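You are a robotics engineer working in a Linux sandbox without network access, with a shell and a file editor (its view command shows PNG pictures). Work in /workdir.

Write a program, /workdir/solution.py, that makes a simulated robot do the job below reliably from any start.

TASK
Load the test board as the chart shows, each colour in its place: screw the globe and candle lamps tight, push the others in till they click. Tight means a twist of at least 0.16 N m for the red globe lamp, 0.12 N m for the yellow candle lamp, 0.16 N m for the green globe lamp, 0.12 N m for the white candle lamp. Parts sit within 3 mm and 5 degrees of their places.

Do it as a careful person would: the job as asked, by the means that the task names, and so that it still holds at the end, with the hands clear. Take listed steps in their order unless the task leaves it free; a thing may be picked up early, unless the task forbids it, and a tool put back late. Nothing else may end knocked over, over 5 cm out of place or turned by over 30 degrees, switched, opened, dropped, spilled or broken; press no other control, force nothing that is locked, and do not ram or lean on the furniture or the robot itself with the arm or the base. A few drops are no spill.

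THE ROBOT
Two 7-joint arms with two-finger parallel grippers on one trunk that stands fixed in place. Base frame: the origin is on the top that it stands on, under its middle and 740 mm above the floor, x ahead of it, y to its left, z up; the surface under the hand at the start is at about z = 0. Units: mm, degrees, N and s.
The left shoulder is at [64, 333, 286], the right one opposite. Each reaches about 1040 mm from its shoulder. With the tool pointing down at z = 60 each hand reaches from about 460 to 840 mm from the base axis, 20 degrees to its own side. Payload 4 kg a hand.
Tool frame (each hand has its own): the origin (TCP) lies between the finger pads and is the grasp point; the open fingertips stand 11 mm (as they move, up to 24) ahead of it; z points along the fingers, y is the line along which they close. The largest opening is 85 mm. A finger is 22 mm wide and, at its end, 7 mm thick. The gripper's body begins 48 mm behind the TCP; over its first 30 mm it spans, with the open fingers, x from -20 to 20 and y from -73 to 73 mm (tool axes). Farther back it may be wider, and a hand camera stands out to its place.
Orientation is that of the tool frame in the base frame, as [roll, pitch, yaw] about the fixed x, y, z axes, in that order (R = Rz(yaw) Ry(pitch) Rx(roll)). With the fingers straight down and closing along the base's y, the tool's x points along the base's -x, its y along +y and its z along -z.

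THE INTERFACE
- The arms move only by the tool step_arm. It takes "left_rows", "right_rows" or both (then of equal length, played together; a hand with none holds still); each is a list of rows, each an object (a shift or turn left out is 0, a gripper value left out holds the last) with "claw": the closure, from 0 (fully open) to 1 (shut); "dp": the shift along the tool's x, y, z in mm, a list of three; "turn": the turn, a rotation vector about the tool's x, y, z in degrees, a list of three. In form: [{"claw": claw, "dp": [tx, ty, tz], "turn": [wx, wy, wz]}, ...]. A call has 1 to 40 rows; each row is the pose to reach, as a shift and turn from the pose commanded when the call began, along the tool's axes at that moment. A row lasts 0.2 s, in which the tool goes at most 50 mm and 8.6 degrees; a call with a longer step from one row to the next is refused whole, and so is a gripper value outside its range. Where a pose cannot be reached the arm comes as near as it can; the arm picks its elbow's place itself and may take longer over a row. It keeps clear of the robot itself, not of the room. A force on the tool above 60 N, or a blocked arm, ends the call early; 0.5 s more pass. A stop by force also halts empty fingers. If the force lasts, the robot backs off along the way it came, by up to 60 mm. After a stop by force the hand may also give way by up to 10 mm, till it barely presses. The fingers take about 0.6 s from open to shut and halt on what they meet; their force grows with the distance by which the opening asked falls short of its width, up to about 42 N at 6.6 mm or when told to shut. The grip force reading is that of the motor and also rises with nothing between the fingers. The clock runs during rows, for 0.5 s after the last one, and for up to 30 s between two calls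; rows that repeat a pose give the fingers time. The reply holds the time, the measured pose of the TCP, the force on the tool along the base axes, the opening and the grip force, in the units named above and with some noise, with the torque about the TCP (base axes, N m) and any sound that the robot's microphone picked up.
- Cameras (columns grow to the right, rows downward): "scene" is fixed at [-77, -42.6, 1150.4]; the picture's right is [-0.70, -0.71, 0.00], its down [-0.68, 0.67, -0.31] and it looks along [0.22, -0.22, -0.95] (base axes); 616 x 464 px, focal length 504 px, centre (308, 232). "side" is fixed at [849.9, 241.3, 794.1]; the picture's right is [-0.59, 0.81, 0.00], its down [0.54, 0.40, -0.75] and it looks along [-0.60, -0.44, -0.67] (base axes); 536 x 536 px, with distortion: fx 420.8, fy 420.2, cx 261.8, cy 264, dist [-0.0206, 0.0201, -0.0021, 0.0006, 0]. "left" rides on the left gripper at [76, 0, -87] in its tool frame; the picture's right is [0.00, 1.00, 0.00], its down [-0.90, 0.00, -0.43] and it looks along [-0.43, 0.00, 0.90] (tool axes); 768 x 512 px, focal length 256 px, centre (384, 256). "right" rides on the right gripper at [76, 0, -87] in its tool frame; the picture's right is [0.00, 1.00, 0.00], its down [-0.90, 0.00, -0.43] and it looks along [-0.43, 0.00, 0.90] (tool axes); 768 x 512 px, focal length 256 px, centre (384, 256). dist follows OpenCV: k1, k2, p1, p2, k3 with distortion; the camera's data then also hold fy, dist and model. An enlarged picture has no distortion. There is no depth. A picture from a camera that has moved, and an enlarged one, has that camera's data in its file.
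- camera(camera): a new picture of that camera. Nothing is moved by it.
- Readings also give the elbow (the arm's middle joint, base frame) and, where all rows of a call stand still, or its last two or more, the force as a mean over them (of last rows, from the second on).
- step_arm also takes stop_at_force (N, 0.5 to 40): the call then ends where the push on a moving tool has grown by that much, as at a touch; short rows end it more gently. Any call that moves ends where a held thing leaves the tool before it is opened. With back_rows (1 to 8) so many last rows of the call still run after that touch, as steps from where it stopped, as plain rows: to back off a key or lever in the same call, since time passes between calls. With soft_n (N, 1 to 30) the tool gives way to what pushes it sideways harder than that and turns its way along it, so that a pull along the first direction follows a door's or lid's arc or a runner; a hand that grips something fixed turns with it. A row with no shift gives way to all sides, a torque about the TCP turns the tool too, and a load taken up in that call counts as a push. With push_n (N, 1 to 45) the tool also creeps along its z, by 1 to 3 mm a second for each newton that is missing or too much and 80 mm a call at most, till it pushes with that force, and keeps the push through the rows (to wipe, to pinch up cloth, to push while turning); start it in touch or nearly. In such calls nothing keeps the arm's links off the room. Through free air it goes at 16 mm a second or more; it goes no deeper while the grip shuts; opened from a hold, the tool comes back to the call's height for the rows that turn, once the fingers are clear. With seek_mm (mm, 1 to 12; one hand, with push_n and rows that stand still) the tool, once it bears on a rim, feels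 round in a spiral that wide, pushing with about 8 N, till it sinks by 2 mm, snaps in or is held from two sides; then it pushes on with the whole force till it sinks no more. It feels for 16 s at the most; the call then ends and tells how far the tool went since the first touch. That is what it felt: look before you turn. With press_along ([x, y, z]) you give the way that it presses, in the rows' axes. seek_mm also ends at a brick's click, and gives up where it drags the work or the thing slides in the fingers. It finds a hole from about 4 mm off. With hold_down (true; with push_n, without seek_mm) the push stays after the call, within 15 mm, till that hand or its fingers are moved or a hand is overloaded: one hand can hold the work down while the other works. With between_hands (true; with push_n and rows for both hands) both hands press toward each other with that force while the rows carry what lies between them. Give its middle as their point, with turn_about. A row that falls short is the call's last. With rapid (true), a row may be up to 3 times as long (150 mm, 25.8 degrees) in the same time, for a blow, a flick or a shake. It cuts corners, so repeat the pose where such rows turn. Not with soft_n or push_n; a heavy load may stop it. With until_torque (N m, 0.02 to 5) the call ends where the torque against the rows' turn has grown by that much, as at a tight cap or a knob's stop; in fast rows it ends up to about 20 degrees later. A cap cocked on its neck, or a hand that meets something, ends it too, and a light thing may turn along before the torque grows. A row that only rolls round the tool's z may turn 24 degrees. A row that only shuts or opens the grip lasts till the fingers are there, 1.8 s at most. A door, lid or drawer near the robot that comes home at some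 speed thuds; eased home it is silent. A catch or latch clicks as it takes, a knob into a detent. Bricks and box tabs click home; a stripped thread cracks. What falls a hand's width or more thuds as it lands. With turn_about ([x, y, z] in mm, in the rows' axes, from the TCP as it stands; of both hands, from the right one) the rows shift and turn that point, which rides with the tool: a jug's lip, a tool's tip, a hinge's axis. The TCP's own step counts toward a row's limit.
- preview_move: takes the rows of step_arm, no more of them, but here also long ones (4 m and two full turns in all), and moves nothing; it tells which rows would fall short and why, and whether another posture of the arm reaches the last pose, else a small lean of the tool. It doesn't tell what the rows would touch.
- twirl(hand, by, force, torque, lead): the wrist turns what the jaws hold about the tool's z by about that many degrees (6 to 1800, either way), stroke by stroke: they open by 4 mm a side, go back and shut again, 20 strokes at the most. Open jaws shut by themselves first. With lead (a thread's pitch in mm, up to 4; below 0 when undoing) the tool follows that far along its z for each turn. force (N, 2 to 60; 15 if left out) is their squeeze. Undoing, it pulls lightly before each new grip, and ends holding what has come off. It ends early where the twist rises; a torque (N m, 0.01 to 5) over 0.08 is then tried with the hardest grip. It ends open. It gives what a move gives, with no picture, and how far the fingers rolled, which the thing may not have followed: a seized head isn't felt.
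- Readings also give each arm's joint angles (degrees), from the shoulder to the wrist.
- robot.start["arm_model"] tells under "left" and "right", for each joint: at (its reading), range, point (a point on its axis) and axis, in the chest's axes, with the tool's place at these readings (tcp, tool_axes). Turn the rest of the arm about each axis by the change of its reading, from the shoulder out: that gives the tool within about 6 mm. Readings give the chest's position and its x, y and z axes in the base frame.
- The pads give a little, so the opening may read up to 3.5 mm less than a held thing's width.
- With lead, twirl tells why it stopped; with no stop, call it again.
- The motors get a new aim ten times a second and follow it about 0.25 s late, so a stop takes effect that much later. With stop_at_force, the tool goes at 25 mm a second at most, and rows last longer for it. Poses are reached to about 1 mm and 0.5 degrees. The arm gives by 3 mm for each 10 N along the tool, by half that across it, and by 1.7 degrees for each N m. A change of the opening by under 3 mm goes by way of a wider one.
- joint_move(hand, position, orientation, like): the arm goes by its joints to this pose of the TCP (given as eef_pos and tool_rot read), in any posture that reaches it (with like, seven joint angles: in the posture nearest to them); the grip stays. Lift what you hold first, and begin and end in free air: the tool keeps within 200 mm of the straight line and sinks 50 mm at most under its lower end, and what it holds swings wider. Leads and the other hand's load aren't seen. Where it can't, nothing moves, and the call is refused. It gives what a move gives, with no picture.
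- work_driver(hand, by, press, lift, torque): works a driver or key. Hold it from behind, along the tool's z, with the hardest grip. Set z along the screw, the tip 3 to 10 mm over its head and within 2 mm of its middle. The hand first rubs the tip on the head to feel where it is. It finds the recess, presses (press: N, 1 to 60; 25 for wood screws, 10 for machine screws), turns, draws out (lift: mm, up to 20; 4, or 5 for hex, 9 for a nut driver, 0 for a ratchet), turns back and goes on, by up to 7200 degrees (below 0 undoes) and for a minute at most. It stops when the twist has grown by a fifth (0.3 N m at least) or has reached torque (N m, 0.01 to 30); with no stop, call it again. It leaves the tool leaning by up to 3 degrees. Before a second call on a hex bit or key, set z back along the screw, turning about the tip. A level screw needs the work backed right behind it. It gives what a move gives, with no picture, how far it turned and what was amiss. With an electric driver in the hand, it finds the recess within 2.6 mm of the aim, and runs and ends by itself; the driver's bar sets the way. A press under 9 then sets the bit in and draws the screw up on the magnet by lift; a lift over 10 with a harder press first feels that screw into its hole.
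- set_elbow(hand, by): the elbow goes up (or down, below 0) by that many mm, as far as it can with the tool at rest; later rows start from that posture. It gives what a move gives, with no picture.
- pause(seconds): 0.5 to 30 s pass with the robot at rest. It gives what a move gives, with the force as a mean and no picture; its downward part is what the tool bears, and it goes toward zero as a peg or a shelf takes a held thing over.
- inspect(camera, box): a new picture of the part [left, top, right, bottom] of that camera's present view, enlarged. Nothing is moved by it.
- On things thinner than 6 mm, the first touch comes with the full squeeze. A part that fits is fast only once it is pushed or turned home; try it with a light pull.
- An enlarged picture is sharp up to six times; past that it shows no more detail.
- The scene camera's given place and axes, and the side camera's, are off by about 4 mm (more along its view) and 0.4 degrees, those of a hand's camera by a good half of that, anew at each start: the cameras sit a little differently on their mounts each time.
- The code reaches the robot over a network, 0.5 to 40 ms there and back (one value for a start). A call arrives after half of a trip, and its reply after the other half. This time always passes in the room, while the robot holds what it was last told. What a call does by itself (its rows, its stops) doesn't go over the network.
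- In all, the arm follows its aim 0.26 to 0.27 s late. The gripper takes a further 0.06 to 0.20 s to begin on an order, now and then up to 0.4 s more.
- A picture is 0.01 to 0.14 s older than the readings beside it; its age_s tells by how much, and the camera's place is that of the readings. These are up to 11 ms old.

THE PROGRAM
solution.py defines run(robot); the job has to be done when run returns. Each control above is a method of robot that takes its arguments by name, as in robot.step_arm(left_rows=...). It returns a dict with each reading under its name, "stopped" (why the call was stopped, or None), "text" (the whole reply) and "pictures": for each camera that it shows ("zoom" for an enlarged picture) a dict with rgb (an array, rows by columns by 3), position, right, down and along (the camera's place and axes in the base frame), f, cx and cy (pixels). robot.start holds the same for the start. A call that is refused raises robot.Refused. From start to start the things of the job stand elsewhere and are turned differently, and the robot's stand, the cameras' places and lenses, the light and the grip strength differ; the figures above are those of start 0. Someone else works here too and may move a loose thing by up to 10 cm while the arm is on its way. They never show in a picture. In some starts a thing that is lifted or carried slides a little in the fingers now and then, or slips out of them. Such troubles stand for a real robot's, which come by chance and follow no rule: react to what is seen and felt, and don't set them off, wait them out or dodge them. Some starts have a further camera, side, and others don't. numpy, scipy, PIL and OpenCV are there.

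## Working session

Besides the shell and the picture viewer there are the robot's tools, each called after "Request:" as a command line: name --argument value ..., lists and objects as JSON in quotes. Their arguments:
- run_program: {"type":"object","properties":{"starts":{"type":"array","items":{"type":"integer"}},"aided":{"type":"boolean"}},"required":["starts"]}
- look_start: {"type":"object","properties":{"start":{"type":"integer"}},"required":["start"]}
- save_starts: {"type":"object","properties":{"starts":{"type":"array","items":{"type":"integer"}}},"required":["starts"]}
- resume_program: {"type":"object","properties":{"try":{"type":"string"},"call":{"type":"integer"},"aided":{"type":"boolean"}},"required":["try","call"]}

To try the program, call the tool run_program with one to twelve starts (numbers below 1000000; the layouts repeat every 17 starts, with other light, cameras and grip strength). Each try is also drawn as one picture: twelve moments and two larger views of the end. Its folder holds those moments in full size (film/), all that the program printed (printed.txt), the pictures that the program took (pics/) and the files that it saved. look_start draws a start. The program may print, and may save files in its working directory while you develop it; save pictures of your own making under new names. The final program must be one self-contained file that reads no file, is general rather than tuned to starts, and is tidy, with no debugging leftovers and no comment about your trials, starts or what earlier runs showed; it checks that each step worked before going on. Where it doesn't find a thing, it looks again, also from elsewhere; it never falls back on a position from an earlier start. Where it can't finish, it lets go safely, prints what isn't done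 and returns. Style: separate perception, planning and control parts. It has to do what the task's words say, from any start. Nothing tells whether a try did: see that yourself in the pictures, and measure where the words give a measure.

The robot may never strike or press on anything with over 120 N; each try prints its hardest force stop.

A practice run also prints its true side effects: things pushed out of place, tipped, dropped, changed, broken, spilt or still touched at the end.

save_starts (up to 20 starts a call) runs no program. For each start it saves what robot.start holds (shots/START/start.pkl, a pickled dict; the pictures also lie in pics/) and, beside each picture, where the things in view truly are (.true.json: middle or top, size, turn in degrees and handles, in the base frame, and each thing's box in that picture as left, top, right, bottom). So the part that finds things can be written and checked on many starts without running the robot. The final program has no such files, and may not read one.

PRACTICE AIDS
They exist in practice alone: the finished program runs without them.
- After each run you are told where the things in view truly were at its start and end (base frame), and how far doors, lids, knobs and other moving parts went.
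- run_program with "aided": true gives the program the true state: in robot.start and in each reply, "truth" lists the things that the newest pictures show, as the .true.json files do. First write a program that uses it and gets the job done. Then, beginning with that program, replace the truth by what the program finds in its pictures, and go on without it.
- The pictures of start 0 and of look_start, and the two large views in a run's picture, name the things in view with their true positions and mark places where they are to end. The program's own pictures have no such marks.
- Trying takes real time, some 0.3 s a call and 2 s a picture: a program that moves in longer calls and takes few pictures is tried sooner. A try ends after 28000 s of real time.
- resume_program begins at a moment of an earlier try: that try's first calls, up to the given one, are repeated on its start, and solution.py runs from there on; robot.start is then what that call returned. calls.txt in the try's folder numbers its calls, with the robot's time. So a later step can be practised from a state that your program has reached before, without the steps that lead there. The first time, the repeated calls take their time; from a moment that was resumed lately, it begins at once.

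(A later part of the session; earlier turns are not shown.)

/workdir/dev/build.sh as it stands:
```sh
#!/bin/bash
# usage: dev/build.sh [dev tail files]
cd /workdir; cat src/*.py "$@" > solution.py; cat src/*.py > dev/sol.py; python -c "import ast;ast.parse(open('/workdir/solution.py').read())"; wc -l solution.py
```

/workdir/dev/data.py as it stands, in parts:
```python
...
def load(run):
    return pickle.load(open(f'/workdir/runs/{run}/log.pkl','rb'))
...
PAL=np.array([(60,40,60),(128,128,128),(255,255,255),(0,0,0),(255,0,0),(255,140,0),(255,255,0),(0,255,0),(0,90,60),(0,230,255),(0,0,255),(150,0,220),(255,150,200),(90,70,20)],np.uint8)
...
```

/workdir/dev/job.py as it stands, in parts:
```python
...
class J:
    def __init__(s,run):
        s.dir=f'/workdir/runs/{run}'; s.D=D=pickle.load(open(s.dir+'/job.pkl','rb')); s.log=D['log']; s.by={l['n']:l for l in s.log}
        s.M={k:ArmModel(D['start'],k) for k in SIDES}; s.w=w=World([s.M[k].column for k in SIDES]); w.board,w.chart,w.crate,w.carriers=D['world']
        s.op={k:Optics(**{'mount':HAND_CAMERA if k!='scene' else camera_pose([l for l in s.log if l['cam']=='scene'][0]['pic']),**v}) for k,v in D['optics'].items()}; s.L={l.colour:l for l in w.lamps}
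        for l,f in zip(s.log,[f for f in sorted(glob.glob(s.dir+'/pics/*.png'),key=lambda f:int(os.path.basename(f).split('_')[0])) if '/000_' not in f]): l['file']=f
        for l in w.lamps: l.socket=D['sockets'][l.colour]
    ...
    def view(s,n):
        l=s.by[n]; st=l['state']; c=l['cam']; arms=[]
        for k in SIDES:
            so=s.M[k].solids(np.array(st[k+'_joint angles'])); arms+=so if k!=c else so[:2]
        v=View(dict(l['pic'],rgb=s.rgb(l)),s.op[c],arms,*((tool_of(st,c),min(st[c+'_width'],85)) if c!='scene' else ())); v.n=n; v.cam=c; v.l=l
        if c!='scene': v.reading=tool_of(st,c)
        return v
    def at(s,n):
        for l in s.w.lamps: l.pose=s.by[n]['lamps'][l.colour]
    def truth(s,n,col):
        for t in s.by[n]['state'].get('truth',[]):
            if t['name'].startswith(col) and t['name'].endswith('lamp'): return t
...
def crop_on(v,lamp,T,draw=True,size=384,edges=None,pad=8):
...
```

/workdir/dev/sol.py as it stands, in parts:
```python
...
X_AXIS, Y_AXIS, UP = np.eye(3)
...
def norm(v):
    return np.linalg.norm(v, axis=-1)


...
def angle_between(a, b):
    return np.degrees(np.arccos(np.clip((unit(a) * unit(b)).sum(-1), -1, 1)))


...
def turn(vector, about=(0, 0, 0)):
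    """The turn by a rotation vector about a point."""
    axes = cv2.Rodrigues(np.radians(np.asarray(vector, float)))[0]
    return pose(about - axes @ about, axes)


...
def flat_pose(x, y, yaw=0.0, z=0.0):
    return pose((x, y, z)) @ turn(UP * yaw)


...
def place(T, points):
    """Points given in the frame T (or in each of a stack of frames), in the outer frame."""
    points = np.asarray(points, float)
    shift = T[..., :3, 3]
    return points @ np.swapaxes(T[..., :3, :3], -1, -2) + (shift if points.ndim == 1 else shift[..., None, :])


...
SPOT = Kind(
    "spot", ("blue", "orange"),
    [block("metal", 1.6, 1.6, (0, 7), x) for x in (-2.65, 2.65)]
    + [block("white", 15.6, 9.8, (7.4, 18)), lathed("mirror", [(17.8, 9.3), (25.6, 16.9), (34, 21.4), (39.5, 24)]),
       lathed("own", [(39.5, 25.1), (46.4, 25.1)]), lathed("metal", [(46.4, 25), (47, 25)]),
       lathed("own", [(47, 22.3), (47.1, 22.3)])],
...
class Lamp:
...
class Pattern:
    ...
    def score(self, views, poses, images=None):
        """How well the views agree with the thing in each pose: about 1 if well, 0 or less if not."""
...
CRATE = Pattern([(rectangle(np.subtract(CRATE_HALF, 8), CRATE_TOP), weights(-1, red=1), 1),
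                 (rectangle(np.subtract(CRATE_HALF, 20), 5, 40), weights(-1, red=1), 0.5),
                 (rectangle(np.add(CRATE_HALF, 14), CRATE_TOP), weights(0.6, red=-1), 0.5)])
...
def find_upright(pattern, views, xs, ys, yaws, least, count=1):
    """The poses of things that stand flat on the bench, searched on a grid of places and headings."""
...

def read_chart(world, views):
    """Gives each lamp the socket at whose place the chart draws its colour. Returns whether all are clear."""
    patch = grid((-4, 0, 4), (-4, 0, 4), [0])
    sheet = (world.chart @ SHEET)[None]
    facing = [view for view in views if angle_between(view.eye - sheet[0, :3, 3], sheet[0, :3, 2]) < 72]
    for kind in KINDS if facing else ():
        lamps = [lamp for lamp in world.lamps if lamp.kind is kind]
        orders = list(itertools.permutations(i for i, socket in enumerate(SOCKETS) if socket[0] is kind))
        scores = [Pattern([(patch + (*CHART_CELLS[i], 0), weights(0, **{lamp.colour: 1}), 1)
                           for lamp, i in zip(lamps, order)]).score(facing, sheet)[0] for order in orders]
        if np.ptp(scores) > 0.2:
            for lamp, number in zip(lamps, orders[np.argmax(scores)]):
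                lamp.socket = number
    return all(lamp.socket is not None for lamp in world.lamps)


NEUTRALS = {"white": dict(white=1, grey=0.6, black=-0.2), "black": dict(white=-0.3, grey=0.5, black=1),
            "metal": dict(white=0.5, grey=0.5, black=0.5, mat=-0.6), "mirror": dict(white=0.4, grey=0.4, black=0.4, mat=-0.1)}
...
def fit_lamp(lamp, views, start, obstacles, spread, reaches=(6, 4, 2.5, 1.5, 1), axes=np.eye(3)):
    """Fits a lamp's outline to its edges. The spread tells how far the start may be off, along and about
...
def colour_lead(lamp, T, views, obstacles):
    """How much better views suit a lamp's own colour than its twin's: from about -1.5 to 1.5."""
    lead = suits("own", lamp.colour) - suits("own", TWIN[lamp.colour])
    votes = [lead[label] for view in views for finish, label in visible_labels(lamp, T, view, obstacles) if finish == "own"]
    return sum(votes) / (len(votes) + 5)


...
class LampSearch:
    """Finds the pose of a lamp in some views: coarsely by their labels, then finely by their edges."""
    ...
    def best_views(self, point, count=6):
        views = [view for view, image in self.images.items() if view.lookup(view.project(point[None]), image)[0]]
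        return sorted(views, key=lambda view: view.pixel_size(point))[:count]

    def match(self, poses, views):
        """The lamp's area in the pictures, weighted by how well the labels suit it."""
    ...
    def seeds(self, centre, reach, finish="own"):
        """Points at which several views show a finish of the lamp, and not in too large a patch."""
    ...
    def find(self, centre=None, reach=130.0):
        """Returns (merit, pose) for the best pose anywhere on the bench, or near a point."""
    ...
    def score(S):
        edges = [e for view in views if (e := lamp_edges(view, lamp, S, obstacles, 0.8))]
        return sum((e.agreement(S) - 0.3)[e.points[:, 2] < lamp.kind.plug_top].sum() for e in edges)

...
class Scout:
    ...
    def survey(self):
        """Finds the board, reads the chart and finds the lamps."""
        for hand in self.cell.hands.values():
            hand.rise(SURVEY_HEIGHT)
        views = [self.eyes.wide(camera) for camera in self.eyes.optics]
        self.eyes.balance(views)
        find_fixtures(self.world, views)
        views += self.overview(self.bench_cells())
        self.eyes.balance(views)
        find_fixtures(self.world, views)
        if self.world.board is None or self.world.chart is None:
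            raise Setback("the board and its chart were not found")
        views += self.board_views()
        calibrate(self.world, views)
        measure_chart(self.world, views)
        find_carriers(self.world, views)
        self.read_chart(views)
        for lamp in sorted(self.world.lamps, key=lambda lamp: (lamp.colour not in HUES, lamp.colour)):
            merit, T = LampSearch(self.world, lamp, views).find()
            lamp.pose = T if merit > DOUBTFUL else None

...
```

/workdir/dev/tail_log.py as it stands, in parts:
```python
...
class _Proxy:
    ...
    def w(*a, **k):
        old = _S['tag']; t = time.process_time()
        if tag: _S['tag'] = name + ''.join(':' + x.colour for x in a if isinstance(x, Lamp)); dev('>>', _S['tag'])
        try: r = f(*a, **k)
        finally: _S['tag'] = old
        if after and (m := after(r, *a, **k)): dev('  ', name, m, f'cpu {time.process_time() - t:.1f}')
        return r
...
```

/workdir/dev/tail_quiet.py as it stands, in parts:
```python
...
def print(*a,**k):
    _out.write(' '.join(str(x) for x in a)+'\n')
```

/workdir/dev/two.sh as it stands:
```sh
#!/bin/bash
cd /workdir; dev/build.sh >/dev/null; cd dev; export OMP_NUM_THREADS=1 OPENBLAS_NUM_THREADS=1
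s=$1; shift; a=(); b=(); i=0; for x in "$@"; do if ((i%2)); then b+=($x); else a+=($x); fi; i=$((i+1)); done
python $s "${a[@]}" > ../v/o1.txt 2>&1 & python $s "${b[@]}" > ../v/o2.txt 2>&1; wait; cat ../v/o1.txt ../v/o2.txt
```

```bash
cd /workdir; mkdir -p data; for r in runs/023_*; do cp -r $r data/; done; du -sh data; for s in 113 111 106 108; do echo == $s; grep -E 'FLIP|find (blue|orange)|PRINT|plan_transfer|set_down|plug_in|find red' runs/023_start$s/dev.txt | cut -c1-170 | head -34; done
```

```text
216M	data
== 113
[47 61s]    find blue 0.55 tip [ 126.1 -187.3   -0.1] tilt 0.0 yaw 35.5 ERR(0) [ 0.1 -0.3 -0.6] tilt 0 dyaw 36.5 cpu 2.5
[47 61s]    find orange 0.58 tip [309.1 413.4   3.7] tilt 0.0 yaw 155.6 ERR(0) [ 0.1  0.4 -2.7] tilt 0 dyaw 67.6 cpu 3.6
[47 61s]    find red 0.77 tip [ 404.3 -154.    -0.3] tilt 0.0 yaw 46.7 ERR(0) [ 0.3 -1.  -0.3] tilt 0 dyaw 30.7 cpu 1.9
[60 102s] FLIP stage 0 ('right', np.float64(45.0), array([ 463. , -400. ,    5.2]))
[64 111s] FLIP stage 0 ('right', np.float64(45.0), array([ 463. , -400. ,    5.2]))
[74 125s] >> set_down
[93 146s]    find blue 0.53 tip [ 462.8 -399.3    0.9] tilt 57.0 yaw -88.9 ERR(0) [ 0.1 -0.4  0.8] tilt 57 dyaw 0.1 cpu 2.6
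[96 154s] FLIP stage 1 None
[96 154s] PRINT Setback: no way was found to move the blue spot lamp.
[109 175s] FLIP stage 0 ('left', np.float64(53.99999999999999), array([476.9, 626.8,   5.2]))
[117 186s] >> set_down
[137 206s]    find orange 0.70 tip [477.4 627.6   1.1] tilt 57.2 yaw -45.3 ERR(0) [-0.   0.   0.9] tilt 57 dyaw 0.7 cpu 2.4
[140 211s] FLIP stage 1 None
[140 211s] PRINT Setback: no way was found to move the orange spot lamp.
[153 229s]    find blue 0.49 tip [ 464.2 -400.4    1.1] tilt 59.0 yaw -90.1 ERR(0) [ 1.  -0.8  0.3] tilt 57 dyaw -1.1 cpu 2.3
[156 235s]    find blue 0.49 tip [ 463.6 -400.1    0.9] tilt 58.3 yaw -90.3 ERR(0) [ 0.5 -0.7  0.3] tilt 57 dyaw -1.3 cpu 2.9
[159 240s]    find blue 0.55 tip [ 462.6 -399.5    0.3] tilt 57.0 yaw -89.9 ERR(0) [-0.1 -0.4  0.2] tilt 57 dyaw -0.9 cpu 3.4
[162 248s] FLIP stage 1 None
[162 248s] PRINT Setback: no way was found to move the blue spot lamp.
[174 264s]    find blue 0.50 tip [ 464.7 -401.     2.1] tilt 59.4 yaw -90.1 ERR(0) [ 1.4 -1.4  1.1] tilt 57 dyaw -1.1 cpu 2.1
[177 269s]    find blue 0.61 tip [ 462.7 -399.5    1. ] tilt 57.0 yaw -89.2 ERR(0) [-0.  -0.7  0.8] tilt 57 dyaw -0.2 cpu 1.8
[180 275s] FLIP stage 1 None
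[180 275s] PRINT Setback: no way was found to move the blue spot lamp.
[193 292s]    find blue 0.53 tip [ 462.6 -399.5    1.3] tilt 57.2 yaw -89.2 ERR(0) [-0.1 -0.7  1.1] tilt 57 dyaw -0.2 cpu 2.2
[196 298s]    find blue 0.53 tip [ 462.8 -399.6    0.9] tilt 57.0 yaw -89.2 ERR(0) [ 0.1 -0.7  0.7] tilt 57 dyaw -0.2 cpu 2.9
[199 306s] FLIP stage 1 None
[199 306s] PRINT Setback: no way was found to move the blue spot lamp.
[211 322s]    find blue 0.49 tip [ 464.6 -400.8    1.9] tilt 59.5 yaw -91.3 ERR(0) [ 1.3 -1.2  0.9] tilt 57 dyaw -2.3 cpu 2.0
[214 328s]    find blue 0.61 tip [ 462.5 -399.2    0.6] tilt 56.7 yaw -88.0 ERR(0) [-0.2 -0.4  0.5] tilt 57 dyaw 1.0 cpu 1.7
[217 334s] FLIP stage 1 None
[217 334s] PRINT Setback: no way was found to move the blue spot lamp.
[230 351s]    find orange 0.78 tip [476.8 628.2   0.2] tilt 56.3 yaw -46.5 ERR(0) [-0.4  0.7  0.2] tilt 57 dyaw -0.5 cpu 2.3
[233 356s] FLIP stage 1 None
[233 356s] PRINT Setback: no way was found to move the orange spot lamp.
== 111
[61 83s]    find blue 0.87 tip [ 215.9 -359.9    0.2] tilt 0.0 yaw 122.2 ERR(0) [-0.1  0.1 -0.3] tilt 0 dyaw 38.2 cpu 3.7
[61 83s]    find orange 0.83 tip [211.9  64.9  -0.3] tilt 0.0 yaw -128.1 ERR(0) [-0.1 -0.1 -0.8] tilt 0 dyaw -61.1 cpu 3.2
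[61 83s]    find red 0.73 tip [ 348.7 -393.6   37.2] tilt 83.1 yaw -168.3 ERR(0) [ 4.6 -3.5  6.5] tilt 58 dyaw -13.3 cpu 2.1
[73 122s] FLIP stage 0 None
[73 122s] PRINT Setback: no way was found to move the blue spot lamp.
[85 141s] FLIP stage 0 ('right', np.float64(45.0), array([351.9, 376.8,   5.2]))
[88 146s] FLIP stage 0 ('right', np.float64(45.0), array([351.9, 376.8,   5.2]))
[98 161s] >> set_down
[121 193s]    find orange 0.66 tip [353.6 377.3   1.4] tilt 58.1 yaw -47.5 ERR(0) [0.7 0.  0.8] tilt 57 dyaw -2.5 cpu 2.3
[125 200s] FLIP stage 1 ('left', np.float64(110.0), array([325. , 371. ,  53.2]))
[135 219s] >> set_down
[154 246s]    find orange 0.48 tip [326.3 343.7  48.4] tilt 180.0 yaw 166.1 ERR(0) [ 0.3 -0.3  0.8] tilt 180 dyaw 1.1 cpu 1.7
[164 255s]    find orange 0.64 tip [325.5 343.9  46.6] tilt 180.0 yaw 164.3 ERR(0) [-0.5 -0.1 -1. ] tilt 180 dyaw -0.7 cpu 2.3
[167 262s]    plan_transfer right [ 171.1 -686.7   25.1] lean 117 w 15.6 open 37.6 at [ -0.  -15.4  -4.9] cost 4.9 cpu 1.5
[170 267s]    plan_transfer right [ 171.1 -686.7   25.1] lean 117 w 15.6 open 37.6 at [ -0.  -15.4  -4.9] cost 4.9 cpu 1.1
[183 290s] >> set_down
[204 319s]    find orange 0.53 tip [ 174.  -691.2    0.7] tilt 57.0 yaw -151.0 ERR(0) [ 0.  -0.2  0.5] tilt 57 dyaw -2.0 cpu 2.4
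[210 334s]    plan_transfer right socket lean 45 w 48.3 open 70.3 at [ 2.8 10.4 50. ] cost 2.7 cpu 0.1
[224 355s] >> plug_in
[245 382s] FLIP stage 0 None
[245 382s] PRINT Setback: no way was found to move the blue spot lamp.
[259 406s] FLIP stage 0 ('left', np.float64(0.0), array([123.1, 251.8,   5.2]))
[271 421s] >> set_down
[292 454s]    find blue 0.69 tip [124.5 250.5  -0.3] tilt 56.5 yaw 46.5 ERR(0) [ 0.3  0.6 -0.3] tilt 57 dyaw 1.5 cpu 2.3
[295 458s] FLIP stage 1 None
[295 458s] PRINT Setback: no way was found to move the blue spot lamp.
[308 479s]    find blue 0.73 tip [124.2 250.6  -0.2] tilt 56.6 yaw 43.9 ERR(0) [ 0.1  0.7 -0.3] tilt 57 dyaw -1.1 cpu 2.6
[311 484s] FLIP stage 1 None
[311 484s] PRINT Setback: no way was found to move the blue spot lamp.
[323 504s]    find blue 0.68 tip [124.8 250.2  -0.3] tilt 56.0 yaw 49.7 ERR(0) [ 0.6  0.3 -0.1] tilt 57 dyaw 4.7 cpu 2.5
[326 509s] FLIP stage 1 None
[326 509s] PRINT Setback: no way was found to move the blue spot lamp.
[338 528s]    find blue 0.76 tip [124.2 250.2   0. ] tilt 56.7 yaw 46.7 ERR(0) [ 0.1  0.3 -0. ] tilt 57 dyaw 1.7 cpu 2.3
[341 533s] FLIP stage 1 None
== 106
[53 61s]    find blue 0.61 tip [ 198.2 -557.4    0.9] tilt 0.0 yaw -106.3 ERR(0) [0.2 0.6 0.4] tilt 0 dyaw 65.7 cpu 3.1
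[53 61s]    find orange 0.75 tip [250.8  62.6  -0.6] tilt 0.0 yaw 167.6 ERR(0) [-0.2 -0.4 -1.1] tilt 0 dyaw -85.4 cpu 3.3
[53 61s]    find red 0.88 tip [ 402.2 -296.2    1.3] tilt 0.0 yaw 66.3 ERR(0) [ 0.2 -0.2  1.3] tilt 0 dyaw 2.3 cpu 2.1
[64 88s] FLIP stage 0 ('right', np.float64(54.0), array([ 451.9, -677. ,    5.2]))
[74 102s] >> set_down
[93 119s]    find blue 0.61 tip [ 451.8 -677.3   -0.1] tilt 56.8 yaw 45.3 ERR(0) [-0.  -0.3 -0.2] tilt 57 dyaw 0.3 cpu 2.5
[96 126s] FLIP stage 1 None
[96 126s] PRINT Setback: no way was found to move the blue spot lamp.
[109 146s] FLIP stage 0 ('right', np.float64(54.0), array([ 123.1, -602. ,    5.2]))
[113 155s] FLIP stage 0 ('right', np.float64(54.0), array([ 123.1, -602. ,    5.2]))
[123 171s] >> set_down
[141 193s]    find orange 0.66 tip [ 123.3 -603.6    0.4] tilt 57.2 yaw 134.3 ERR(0) [-0.7 -0.6  0.1] tilt 57 dyaw -0.7 cpu 2.1
[145 200s] FLIP stage 1 ('right', np.float64(110.0), array([ 310.1, -665.1,   53.2]))
[155 216s] >> set_down
[172 235s]    find orange 0.44 tip [ 328.4 -648.4   47.1] tilt 180.0 yaw 167.1 ERR(0) [ 0.4 -1.4 -0.4] tilt 180 dyaw 17.1 cpu 1.9
[182 244s]    find orange 0.58 tip [ 328.3 -646.9   46.1] tilt 180.0 yaw 150.0 ERR(0) [ 0.3  0.1 -1.5] tilt 180 dyaw 0.0 cpu 1.9
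[186 247s]    plan_transfer right [196.1  63.2  25.1] lean 126 w 15.6 open 37.6 at [-0.  12.5 -7.1] cost 5.0 cpu 1.6
[196 260s] >> set_down
[214 284s]    find blue 0.75 tip [ 452.  -677.2    0.3] tilt 56.9 yaw 44.1 ERR(0) [ 0.1 -0.2  0.2] tilt 57 dyaw -0.9 cpu 2.3
[217 291s] FLIP stage 1 None
[217 291s] PRINT Setback: no way was found to move the blue spot lamp.
[230 307s]    find orange 0.29 tip [199.8  56.4   2.1] tilt 57.1 yaw -161.5 ERR(0) [2.5 0.8 1.9] tilt 57 dyaw -10.5 cpu 2.3
[237 330s]    plan_transfer right socket lean 36 w 48.3 open 70.3 at [-2.5  9.3 51.6] cost 2.8 cpu 0.9
[238 330s]    plan_transfer right socket lean 36 w 48.3 open 70.3 at [-2.5  9.3 51.6] cost 2.8 cpu 0.9
[252 353s] >> plug_in
[273 373s]    find blue 0.80 tip [ 452.1 -676.8    0.1] tilt 56.7 yaw 44.7 ERR(0) [ 0.1  0.  -0. ] tilt 57 dyaw -0.3 cpu 2.4
[276 381s] FLIP stage 1 None
[276 381s] PRINT Setback: no way was found to move the blue spot lamp.
[288 398s]    find blue 0.79 tip [ 452.2 -676.9    0.6] tilt 56.9 yaw -136.0 ERR(0) [ 0.2 -0.   0.5] tilt 57 dyaw -1.0 cpu 2.5
[291 402s] FLIP stage 1 None
[291 402s] PRINT Setback: no way was found to move the blue spot lamp.
[304 419s]    find blue 0.80 tip [ 452.1 -677.1    0.1] tilt 56.9 yaw -135.4 ERR(0) [ 0.1 -0.2 -0. ] tilt 57 dyaw -0.4 cpu 2.3
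[307 423s] FLIP stage 1 None
[307 423s] PRINT Setback: no way was found to move the blue spot lamp.
== 108
[54 59s]    find blue 0.65 tip [ 189.8 -592.4   -0.2] tilt 0.0 yaw 67.3 ERR(0) [-0.2 -0.4 -0.7] tilt 0 dyaw -3.7 cpu 3.4
[54 59s]    find orange 0.76 tip [498.   78.2  -0.2] tilt 0.0 yaw -103.5 ERR(0) [ 0.  -0.8 -0.6] tilt 0 dyaw -29.5 cpu 3.8
[54 59s]    find red 0.92 tip [ 387.8 -204.1    1.5] tilt 0.0 yaw -43.8 ERR(0) [-0.2 -0.1  1.5] tilt 0 dyaw -80.8 cpu 2.3
[65 91s] FLIP stage 0 ('right', np.float64(45.0), array([173.1, 277. ,   5.2]))
[68 96s] PRINT Setback: the blue spot lamp is no longer where it was.
[78 105s]    find blue 0.41 tip [ 208.  -496.5    6. ] tilt 64.3 yaw 178.1 ERR(0) [ 0.8 -0.6  1.2] tilt 64 dyaw 4.1 cpu 2.1
[88 114s]    find blue 0.43 tip [ 207.  -495.7    5.1] tilt 63.3 yaw 178.9 ERR(0) [0.  0.3 0.7] tilt 64 dyaw 4.9 cpu 2.4
[92 120s] FLIP stage 1 ('right', np.float64(110.0), array([ 439.9, -764.8,   53.2]))
[102 134s] >> set_down
[124 160s]    find blue 0.25 tip [ 421.5 -745.7   48.1] tilt 180.0 yaw 154.6 ERR(0) [-0.5  0.3  0.6] tilt 180 dyaw 4.6 cpu 0.6
[127 163s]    find blue 0.25 tip [ 420.7 -745.9   46.2] tilt 180.0 yaw -149.3 ERR(0) [-1.3  0.1 -1.3] tilt 180 dyaw 60.7 cpu 0.6
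[130 167s]    find blue 0.09 tip [ 420.8 -745.7   46.7] tilt 180.0 yaw -141.6 ERR(0) [-1.2  0.3 -0.9] tilt 180 dyaw 68.4 cpu 0.7
[133 169s]    find blue 0.30 tip [ 421.3 -745.3   47.5] tilt 180.0 yaw -146.5 ERR(0) [-0.7  0.7 -0. ] tilt 180 dyaw 63.5 cpu 0.8
[136 174s]    find blue 0.37 tip [ 421.4 -745.3   47.4] tilt 180.0 yaw -146.7 ERR(0) [-0.6  0.7 -0.2] tilt 180 dyaw 63.3 cpu 0.8
[139 177s]    find blue 0.23 tip [ 421.2 -745.4   47.2] tilt 180.0 yaw -143.7 ERR(0) [-0.8  0.6 -0.3] tilt 180 dyaw 66.3 cpu 0.9
[142 181s]    find blue 0.29 tip [ 421.1 -745.5   47.1] tilt 180.0 yaw -142.5 ERR(0) [-0.9  0.5 -0.4] tilt 180 dyaw 67.5 cpu 0.8
[145 183s]    find blue 0.29 tip [ 421.1 -745.5   47.1] tilt 180.0 yaw -142.5 ERR(0) [-0.9  0.5 -0.4] tilt 180 dyaw 67.5 cpu 0.8
[148 188s]    find blue 0.20 tip [ 421.1 -745.9   46.9] tilt 180.0 yaw -31.4 ERR(0) [-0.9  0.1 -0.7] tilt 180 dyaw -1.4 cpu 0.8
[151 191s]    find blue 0.20 tip [ 421.1 -745.9   46.9] tilt 180.0 yaw -31.4 ERR(0) [-0.9  0.1 -0.7] tilt 180 dyaw -1.4 cpu 0.7
[154 193s]    find blue 0.20 tip [ 421.1 -745.9   46.9] tilt 180.0 yaw -31.4 ERR(0) [-0.9  0.1 -0.7] tilt 180 dyaw -1.4 cpu 0.9
[158 200s]    find blue 0.20 tip [ 421.1 -745.9   46.9] tilt 180.0 yaw -31.4 ERR(0) [-0.9  0.1 -0.7] tilt 180 dyaw -1.4 cpu 0.8
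[161 202s]    find blue 0.20 tip [ 421.1 -745.9   46.9] tilt 180.0 yaw -31.4 ERR(0) [-0.9  0.1 -0.7] tilt 180 dyaw -1.4 cpu 0.9
[165 212s]    find blue 0.20 tip [ 421.1 -745.9   46.9] tilt 180.0 yaw -31.4 ERR(0) [-0.9  0.1 -0.7] tilt 180 dyaw -1.4 cpu 0.9
[165 212s] PRINT Setback: the blue spot lamp was not found.
[174 222s]    find blue 0.33 tip [ 421.7 -746.3   45.6] tilt 180.0 yaw -35.9 ERR(0) [-0.3 -0.3 -1.9] tilt 180 dyaw -5.9 cpu 0.5
[177 225s]    find blue 0.39 tip [ 421.6 -746.3   45.9] tilt 180.0 yaw -33.4 ERR(0) [-0.4 -0.3 -1.6] tilt 180 dyaw -3.4 cpu 0.6
[180 227s]    find blue 0.27 tip [ 422.1 -745.5   46.8] tilt 180.0 yaw -89.0 ERR(0) [ 0.1  0.5 -0.8] tilt 180 dyaw -59.0 cpu 0.8
[183 230s]    find blue 0.28 tip [ 421.7 -746.1   46.3] tilt 180.0 yaw -32.4 ERR(0) [-0.3 -0.1 -1.3] tilt 180 dyaw -2.4 cpu 0.9
[186 233s]    find blue 0.33 tip [ 421.7 -746.    46.3] tilt 180.0 yaw -33.9 ERR(0) [-0.3 -0.  -1.2] tilt 180 dyaw -3.9 cpu 1.5
[189 237s]    find blue 0.33 tip [ 421.8 -746.    46.4] tilt 180.0 yaw -32.0 ERR(0) [-0.2 -0.  -1.2] tilt 180 dyaw -2.0 cpu 1.5
[192 242s]    find blue 0.33 tip [ 421.8 -746.    46.4] tilt 180.0 yaw -32.0 ERR(0) [-0.2 -0.  -1.2] tilt 180 dyaw -2.0 cpu 1.5
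[196 250s]    find blue 0.25 tip [ 421.8 -745.3   46.9] tilt 180.0 yaw -82.1 ERR(0) [-0.2  0.7 -0.7] tilt 180 dyaw -52.1 cpu 0.8
[200 256s]    find blue 0.03 tip [ 421.6 -746.1   46. ] tilt 180.0 yaw 162.7 ERR(0) [-0.4 -0.1 -1.6] tilt 180 dyaw 12.7 cpu 0.5
[203 259s]    find blue 0.05 tip [ 421.7 -745.7   46.4] tilt 180.0 yaw 166.8 ERR(0) [-0.3  0.3 -1.2] tilt 180 dyaw 16.8 cpu 0.8
```

```bash
cd /workdir; dev/build.sh >/dev/null; cd dev; cat > v2.py <<'E'
"v2.py RUN colour n0 n1 : crops at the true face-down pose, with labels"
from job import *
rows=[]
for a in sys.argv[1:]:
    run,c,n0,n1=a.split(':'); j=J(run); L=j.L[c]; ims=[]
    for n in [l['n'] for l in j.log if l['key']=='zoom' and int(n0)<=l['n']<=int(n1)][:7]:
        v=j.view(n); t=j.truth(n,c)
        if not t: continue
        T=flat_pose(*t['centre'][:2],t['yaw'],47.1)@turn(X_AXIS*180)
        a=crop_on(v,L,T,False,220,pad=15); v.labels; v.rgb=PAL[v.labels]; b=crop_on(v,L,T,True,220,pad=15); ims.append(np.vstack([a,b]))
    rows.append(np.hstack(ims+[ims[0]*0]*(7-len(ims))))
cv2.imwrite('/workdir/v/a.png',np.vstack(rows)[:,:,::-1])
E
python v2.py 023_start108:blue:115:140 023_start111:orange:140:178
```

```text
(no output)
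```

View /workdir/v/a.png

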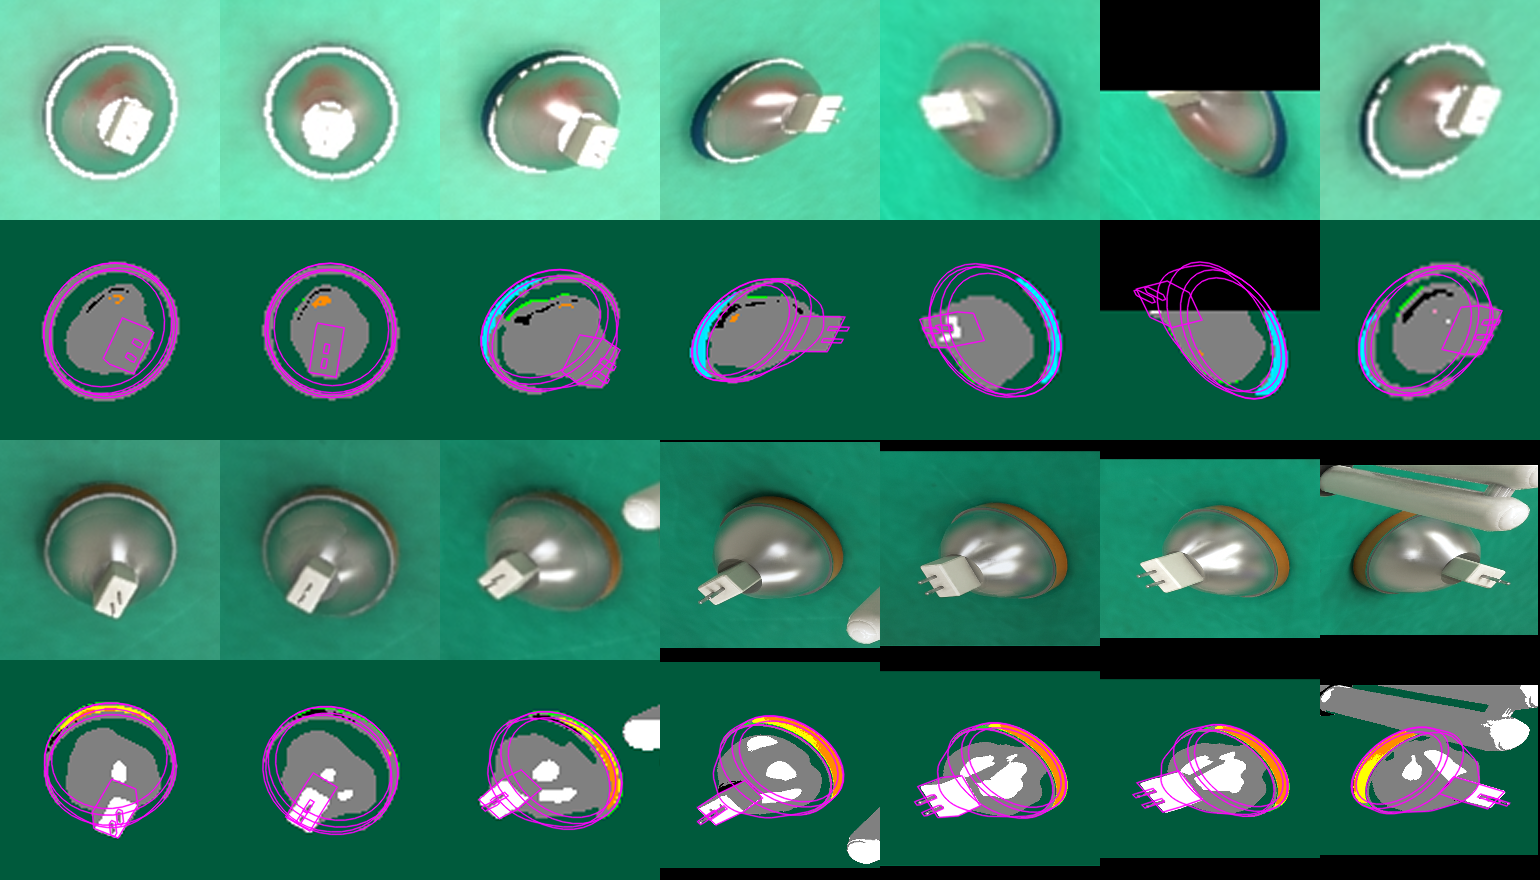

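```bash
cd /workdir/dev; sed -i "s#s.dir=f'/workdir/runs/{run}';#s.dir=f'/workdir/data/{run}' if os.path.isdir(f'/workdir/data/{run}') else f'/workdir/runs/{run}';#" job.py; cat > q11.py <<'E'
"merit terms of spot searches: true and false"
from job import *
import sol
if 'm7' in sys.argv: sys.argv.remove('m7'); sol.NEUTRALS['mirror']=dict(white=.7,grey=.7,black=.6,mat=0)
for a in sys.argv[1:]:
    run,c,n0,n1=a.split(':'); j=J(run); L=j.L[c]
    ns=[l['n'] for l in j.log if l['key']=='zoom' and int(n0)<=l['n']<=int(n1)]; views=[j.view(n) for n in ns]; j.at(ns[0]); L.pose=None
    t=[j.truth(n,c) for n in ns if j.truth(n,c)][0]; o=[]
    for k in range(3,len(ns)+1,2):
        S=LampSearch(j.w,L,views[:k]); m,T=S.find(np.array(t['centre']),130.)
        if T is None: o.append('None'); continue
        V=S.best_views(place(T,L.kind.heart)); fit=fit_lamp(L,V,T,S.obstacles,(.1,)*6,(1,))[0]
        o.append(f"{m:.2f}=f{fit:.2f} m{S.match(T[None],V)[0]:.2f} c{colour_lead(L,T,V,S.obstacles):.2f} e{norm(T[:2,3]-t['centre'][:2]):.0f}")
    print(a,t['tilt'],' | '.join(o),flush=True)
E
A="023_start108:blue:115:160 023_start111:orange:145:165 023_start106:orange:162:183 023_start108:blue:69:89 023_start106:orange:220:231 023_start113:blue:85:94"; export OMP_NUM_THREADS=1; (python q11.py $A > ../v/o1.txt 2>&1 &  python q11.py m7 $A > ../v/o2.txt 2>&1; wait); cat ../v/o1.txt; echo; cat ../v/o2.txt
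```

```text
023_start108:blue:115:160 180 0.28=f0.39 m0.12 c0.01 e1 | 0.16=f0.34 m0.12 c-0.10 e1 | 0.33=f0.34 m0.17 c0.02 e1 | 0.24=f0.32 m0.16 c-0.04 e1 | 0.27=f0.36 m0.11 c-0.01 e1 | 0.27=f0.36 m0.11 c-0.01 e1
023_start111:orange:145:165 180 0.47=f0.45 m0.19 c0.39 e0 | 0.59=f0.48 m0.25 c0.71 e0
023_start106:orange:162:183 180 0.46=f0.44 m0.17 c0.62 e1 | 0.53=f0.47 m0.17 c0.70 e0
023_start108:blue:69:89 64 0.41=f0.43 m0.21 c1.23 e22 | 0.45=f0.40 m0.25 c1.21 e22
023_start106:orange:220:231 57 0.41=f0.46 m0.16 c1.31 e20
023_start113:blue:85:94 57 0.53=f0.53 m0.23 c1.30 e20

023_start108:blue:115:160 180 0.30=f0.41 m0.28 c-0.10 e0 | 0.30=f0.37 m0.27 c-0.09 e1 | 0.45=f0.34 m0.33 c0.03 e1 | 0.43=f0.32 m0.32 c0.04 e1 | 0.43=f0.32 m0.32 c0.04 e1 | 0.43=f0.32 m0.32 c0.04 e1
023_start111:orange:145:165 180 0.58=f0.45 m0.34 c0.46 e1 | 0.70=f0.49 m0.39 c0.69 e0
023_start106:orange:162:183 180 0.53=f0.42 m0.30 c0.63 e1 | 0.64=f0.48 m0.32 c0.66 e0
023_start108:blue:69:89 64 0.44=f0.44 m0.23 c1.23 e22 | 0.50=f0.41 m0.30 c1.21 e22
023_start106:orange:220:231 57 0.58=f0.51 m0.33 c1.24 e19
023_start113:blue:85:94 57 0.57=f0.54 m0.27 c1.30 e20
```

```bash
cd /workdir/dev; cat > q12.py <<'E'
"best false merit of a spot over the bench, with the true one masked"
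from job import *
import sol
if 'm7' in sys.argv: sys.argv.remove('m7'); sol.NEUTRALS['mirror']=dict(white=.7,grey=.7,black=.6,mat=0)
for run in sys.argv[1:]:
    j=J(run); ns=[l['n'] for l in j.log if l['tag'] in('survey','board_views','read_chart')]; views=[j.view(n) for n in ns]
    j.at(min(l['n'] for l in j.log if l['n']>ns[-1])); o=[]; P={l:l.pose for l in j.w.lamps}
    for known in (1,0):
      for c in ('blue','orange'):
        L=j.L[c]; fake=Lamp(SPOT,c,P[L]); j.w.lamps.append(fake); L.pose=None
        for l in P:
            if l.kind is not SPOT: l.pose=P[l] if known else None
        m,T=LampSearch(j.w,L,views).find(); o.append(f'{c} {m:.2f} '+(f'{T[:3,3].round()} t{angle_between(T[:3,2],UP):.0f}' if T is not None else ''))
        j.w.lamps.pop()
        if not known: o[-1]+=' true %.2f'%LampSearch(j.w,L,views).find()[0]
        L.pose=P[L]
    print(run,' | '.join(o),flush=True)
E
A="023_start108 023_start111 023_start106 023_start113"; export OMP_NUM_THREADS=1; (python q12.py $A > ../v/o1.txt 2>&1 &  python q12.py m7 $A > ../v/o2.txt 2>&1; wait); cat ../v/o1.txt; echo; cat ../v/o2.txt; python - <<'E'
import pickle,numpy as np
for s in (108,111,106,113):
    D=pickle.load(open(f'../data/023_start{s}/job.pkl','rb')); b,ch,cr,ca=D['world']; print(s, None if cr is None else (cr[:2,3]-b[:2,3]).round())
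E
```

```text
023_start108 blue 0.00  | orange 0.09 [268. -16.  48.] t180 | blue 0.00  true 0.65 | orange 0.05 [ 294. -752.   56.] t180 true 0.76
023_start111 blue 0.11 [285.  97.  49.] t180 | orange 0.15 [287.  97.  48.] t180 | blue 0.07 [292.  97.  48.] t180 true 0.87 | orange 0.08 [292.  97.  48.] t180 true 0.81
023_start106 blue 0.00  | orange 0.00  | blue 0.00  true 0.62 | orange 0.25 [ 182. -465.   51.] t180 true 0.75
023_start113 blue 0.00  | orange 0.10 [276. 339.  52.] t180 | blue 0.00  true 0.55 | orange 0.20 [ 220. -167.   52.] t180 true 0.58

023_start108 blue 0.00  | orange 0.15 [268. -16.  48.] t180 | blue 0.00  true 0.66 | orange 0.15 [ 294. -752.   56.] t180 true 0.76
023_start111 blue 0.14 [294.  96.  47.] t180 | orange 0.36 [287.  96.  48.] t180 | blue 0.12 [288.  97.  48.] t180 true 0.87 | orange 0.36 [287.  96.  48.] t180 true 0.82
023_start106 blue 0.00  | orange 0.00  | blue 0.00  true 0.62 | orange 0.38 [ 183. -465.   51.] t180 true 0.74
023_start113 blue 0.00  | orange 0.20 [287. 342.  47.] t180 | blue 0.00  true 0.55 | orange 0.33 [ 221. -167.   50.] t180 true 0.59
108 [ 326. -458.]
111 [ 324. -458.]
106 [ 324. -468.]
113 [ 326. -461.]
```

```bash
cd /workdir/dev; cat > q13.py <<'E'
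from job import *
for run in sys.argv[1:]:
    j=J(run); ns=[l['n'] for l in j.log if l['tag']=='survey']; views=[j.view(n) for n in ns]; y=int(j.w.board[1,3])
    for V in (views[:3],views):
        r=find_upright(CRATE,V,range(400,700,30),range(y-600,y+600,30),range(-90,90,22),-1)
        print(run,len(V),r[0][:2,3]-j.w.board[:2,3],'%.2f'%CRATE.score(V,r)[0],'true %.2f'%CRATE.score(V,[j.w.board@flat_pose(333,-460,-2)])[0],[round(float(CRATE.score([v],[j.w.board@flat_pose(333,-460,-2)])[0]),2) for v in V])
E
python q13.py 023_start108 023_start111 023_start106 023_start113; python - <<'E'
import pickle,numpy as np
np.set_printoptions(precision=0,suppress=True,linewidth=200)
for r in ('../runs/022_start113','../data/023_start113'):
    D=pickle.load(open(r+'/job.pkl','rb'))
    print([(l['cam'][0],np.round(l['pic']['position'][:2])) for l in D['log'] if l['tag']=='survey'])
E
```

```text
023_start108 3 [ 324.9 -459.6] 0.45 true 0.42 [-0.06, 0.53, 0.09]
023_start108 10 [ 325.2 -461.3] 0.63 true 0.57 [-0.06, 0.53, 0.09, 0.29, 0.09, 0.02, 0.22, 0.0, 0.0, 0.0]
023_start111 3 [ 327.4 -456.9] 0.51 true 0.50 [0.24, 0.42, 0.05]
023_start111 11 [ 329.9 -457.9] 0.74 true 0.73 [0.24, 0.42, 0.05, 0.33, 0.03, 0.26, 0.0, 0.47, 0.03, 0.0, 0.0]
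023_start106 3 [ 329.2 -458. ] 0.33 true 0.32 [0.07, 0.2, 0.22]
023_start106 10 [ 327.9 -458.8] 0.54 true 0.52 [0.07, 0.2, 0.22, 0.2, 0.04, 0.47, 0.23, 0.0, 0.0, 0.0]
023_start113 3 [ 324.5 -467.2] 0.36 true 0.27 [-0.1, 0.37, 0.05]
023_start113 8 [ 325.1 -465.4] 0.41 true 0.33 [-0.1, 0.37, 0.05, 0.0, -0.0, 0.0, 0.18, 0.0]
[('l', array([345., 418.])), ('r', array([300., -22.])), ('s', array([ 30., -73.])), ('l', array([440., 330.])), ('l', array([439., 155.])), ('l', array([543., 312.])), ('l', array([286., 179.])), ('l', array([155., 544.])), ('l', array([518., 141.])), ('r', array([ 318., -546.])), ('r', array([ 386., -291.])), ('r', array([ 391., -142.]))]
[('l', array([345., 418.])), ('r', array([300., -22.])), ('s', array([ 30., -73.])), ('l', array([442., 330.])), ('l', array([438., 156.])), ('l', array([289.,  67.])), ('l', array([505.,   6.])), ('l', array([449., 540.]))]
```

```bash
cd /workdir/dev; cat > q14.py <<'E'
"red search without the crate"
from job import *
for run in sys.argv[1:]:
    j=J(run); ns=[l['n'] for l in j.log if l['tag'] in('survey','board_views','read_chart')]; views=[j.view(n) for n in ns]; j.w.crate=None
    t=[j.truth(n,'red') for n in ns if j.truth(n,'red')][0]
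    for l in j.w.lamps: l.pose=None
    S=LampSearch(j.w,j.L['red'],views); m,T=S.find(); print(run,'%.2f'%m,T[:3,3],t['centre'],S.seeds(None,0).round().tolist())
    S=LampSearch(j.w,j.L['red'],views); m,T=S.find(j.w.board[:3,3]+(333,-460,0),130); print('   at crate %.2f'%m)
E
cd ..; dev/two.sh q14.py 023_start108 023_start111 023_start106 023_start113
```

```text
023_start108 0.92 [ 387.8 -204.1    1.5] [388.0, -204.0, 44.0] [[375.0, -208.0, 61.0], [375.0, -194.0, 48.0], [382.0, -201.0, 74.0], [382.0, -208.0, 35.0], [389.0, -194.0, 61.0], [389.0, -215.0, 48.0]]
   at crate 0.38
023_start106 0.88 [ 402.2 -296.2    1.3] [402.0, -296.0, 44.0] [[396.0, -290.0, 74.0], [389.0, -297.0, 48.0], [389.0, -304.0, 74.0], [403.0, -304.0, 48.0], [389.0, -283.0, 61.0], [410.0, -290.0, 48.0]]
   at crate 0.51
023_start111 0.73 [ 348.7 -393.6   37.2] [337.0, -347.0, 36.0] [[333.0, -332.0, 35.0], [333.0, -346.0, 22.0], [326.0, -325.0, 48.0], [340.0, -325.0, 61.0], [319.0, -339.0, 35.0], [326.0, -353.0, 35.0]]
   at crate 0.40
023_start113 0.77 [ 404.3 -154.    -0.3] [404.0, -153.0, 44.0] [[396.0, -152.0, 61.0], [403.0, -159.0, 48.0], [403.0, -145.0, 74.0], [396.0, -166.0, 35.0], [396.0, -138.0, 87.0], [389.0, -159.0, 74.0]]
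   at crate 0.10
```

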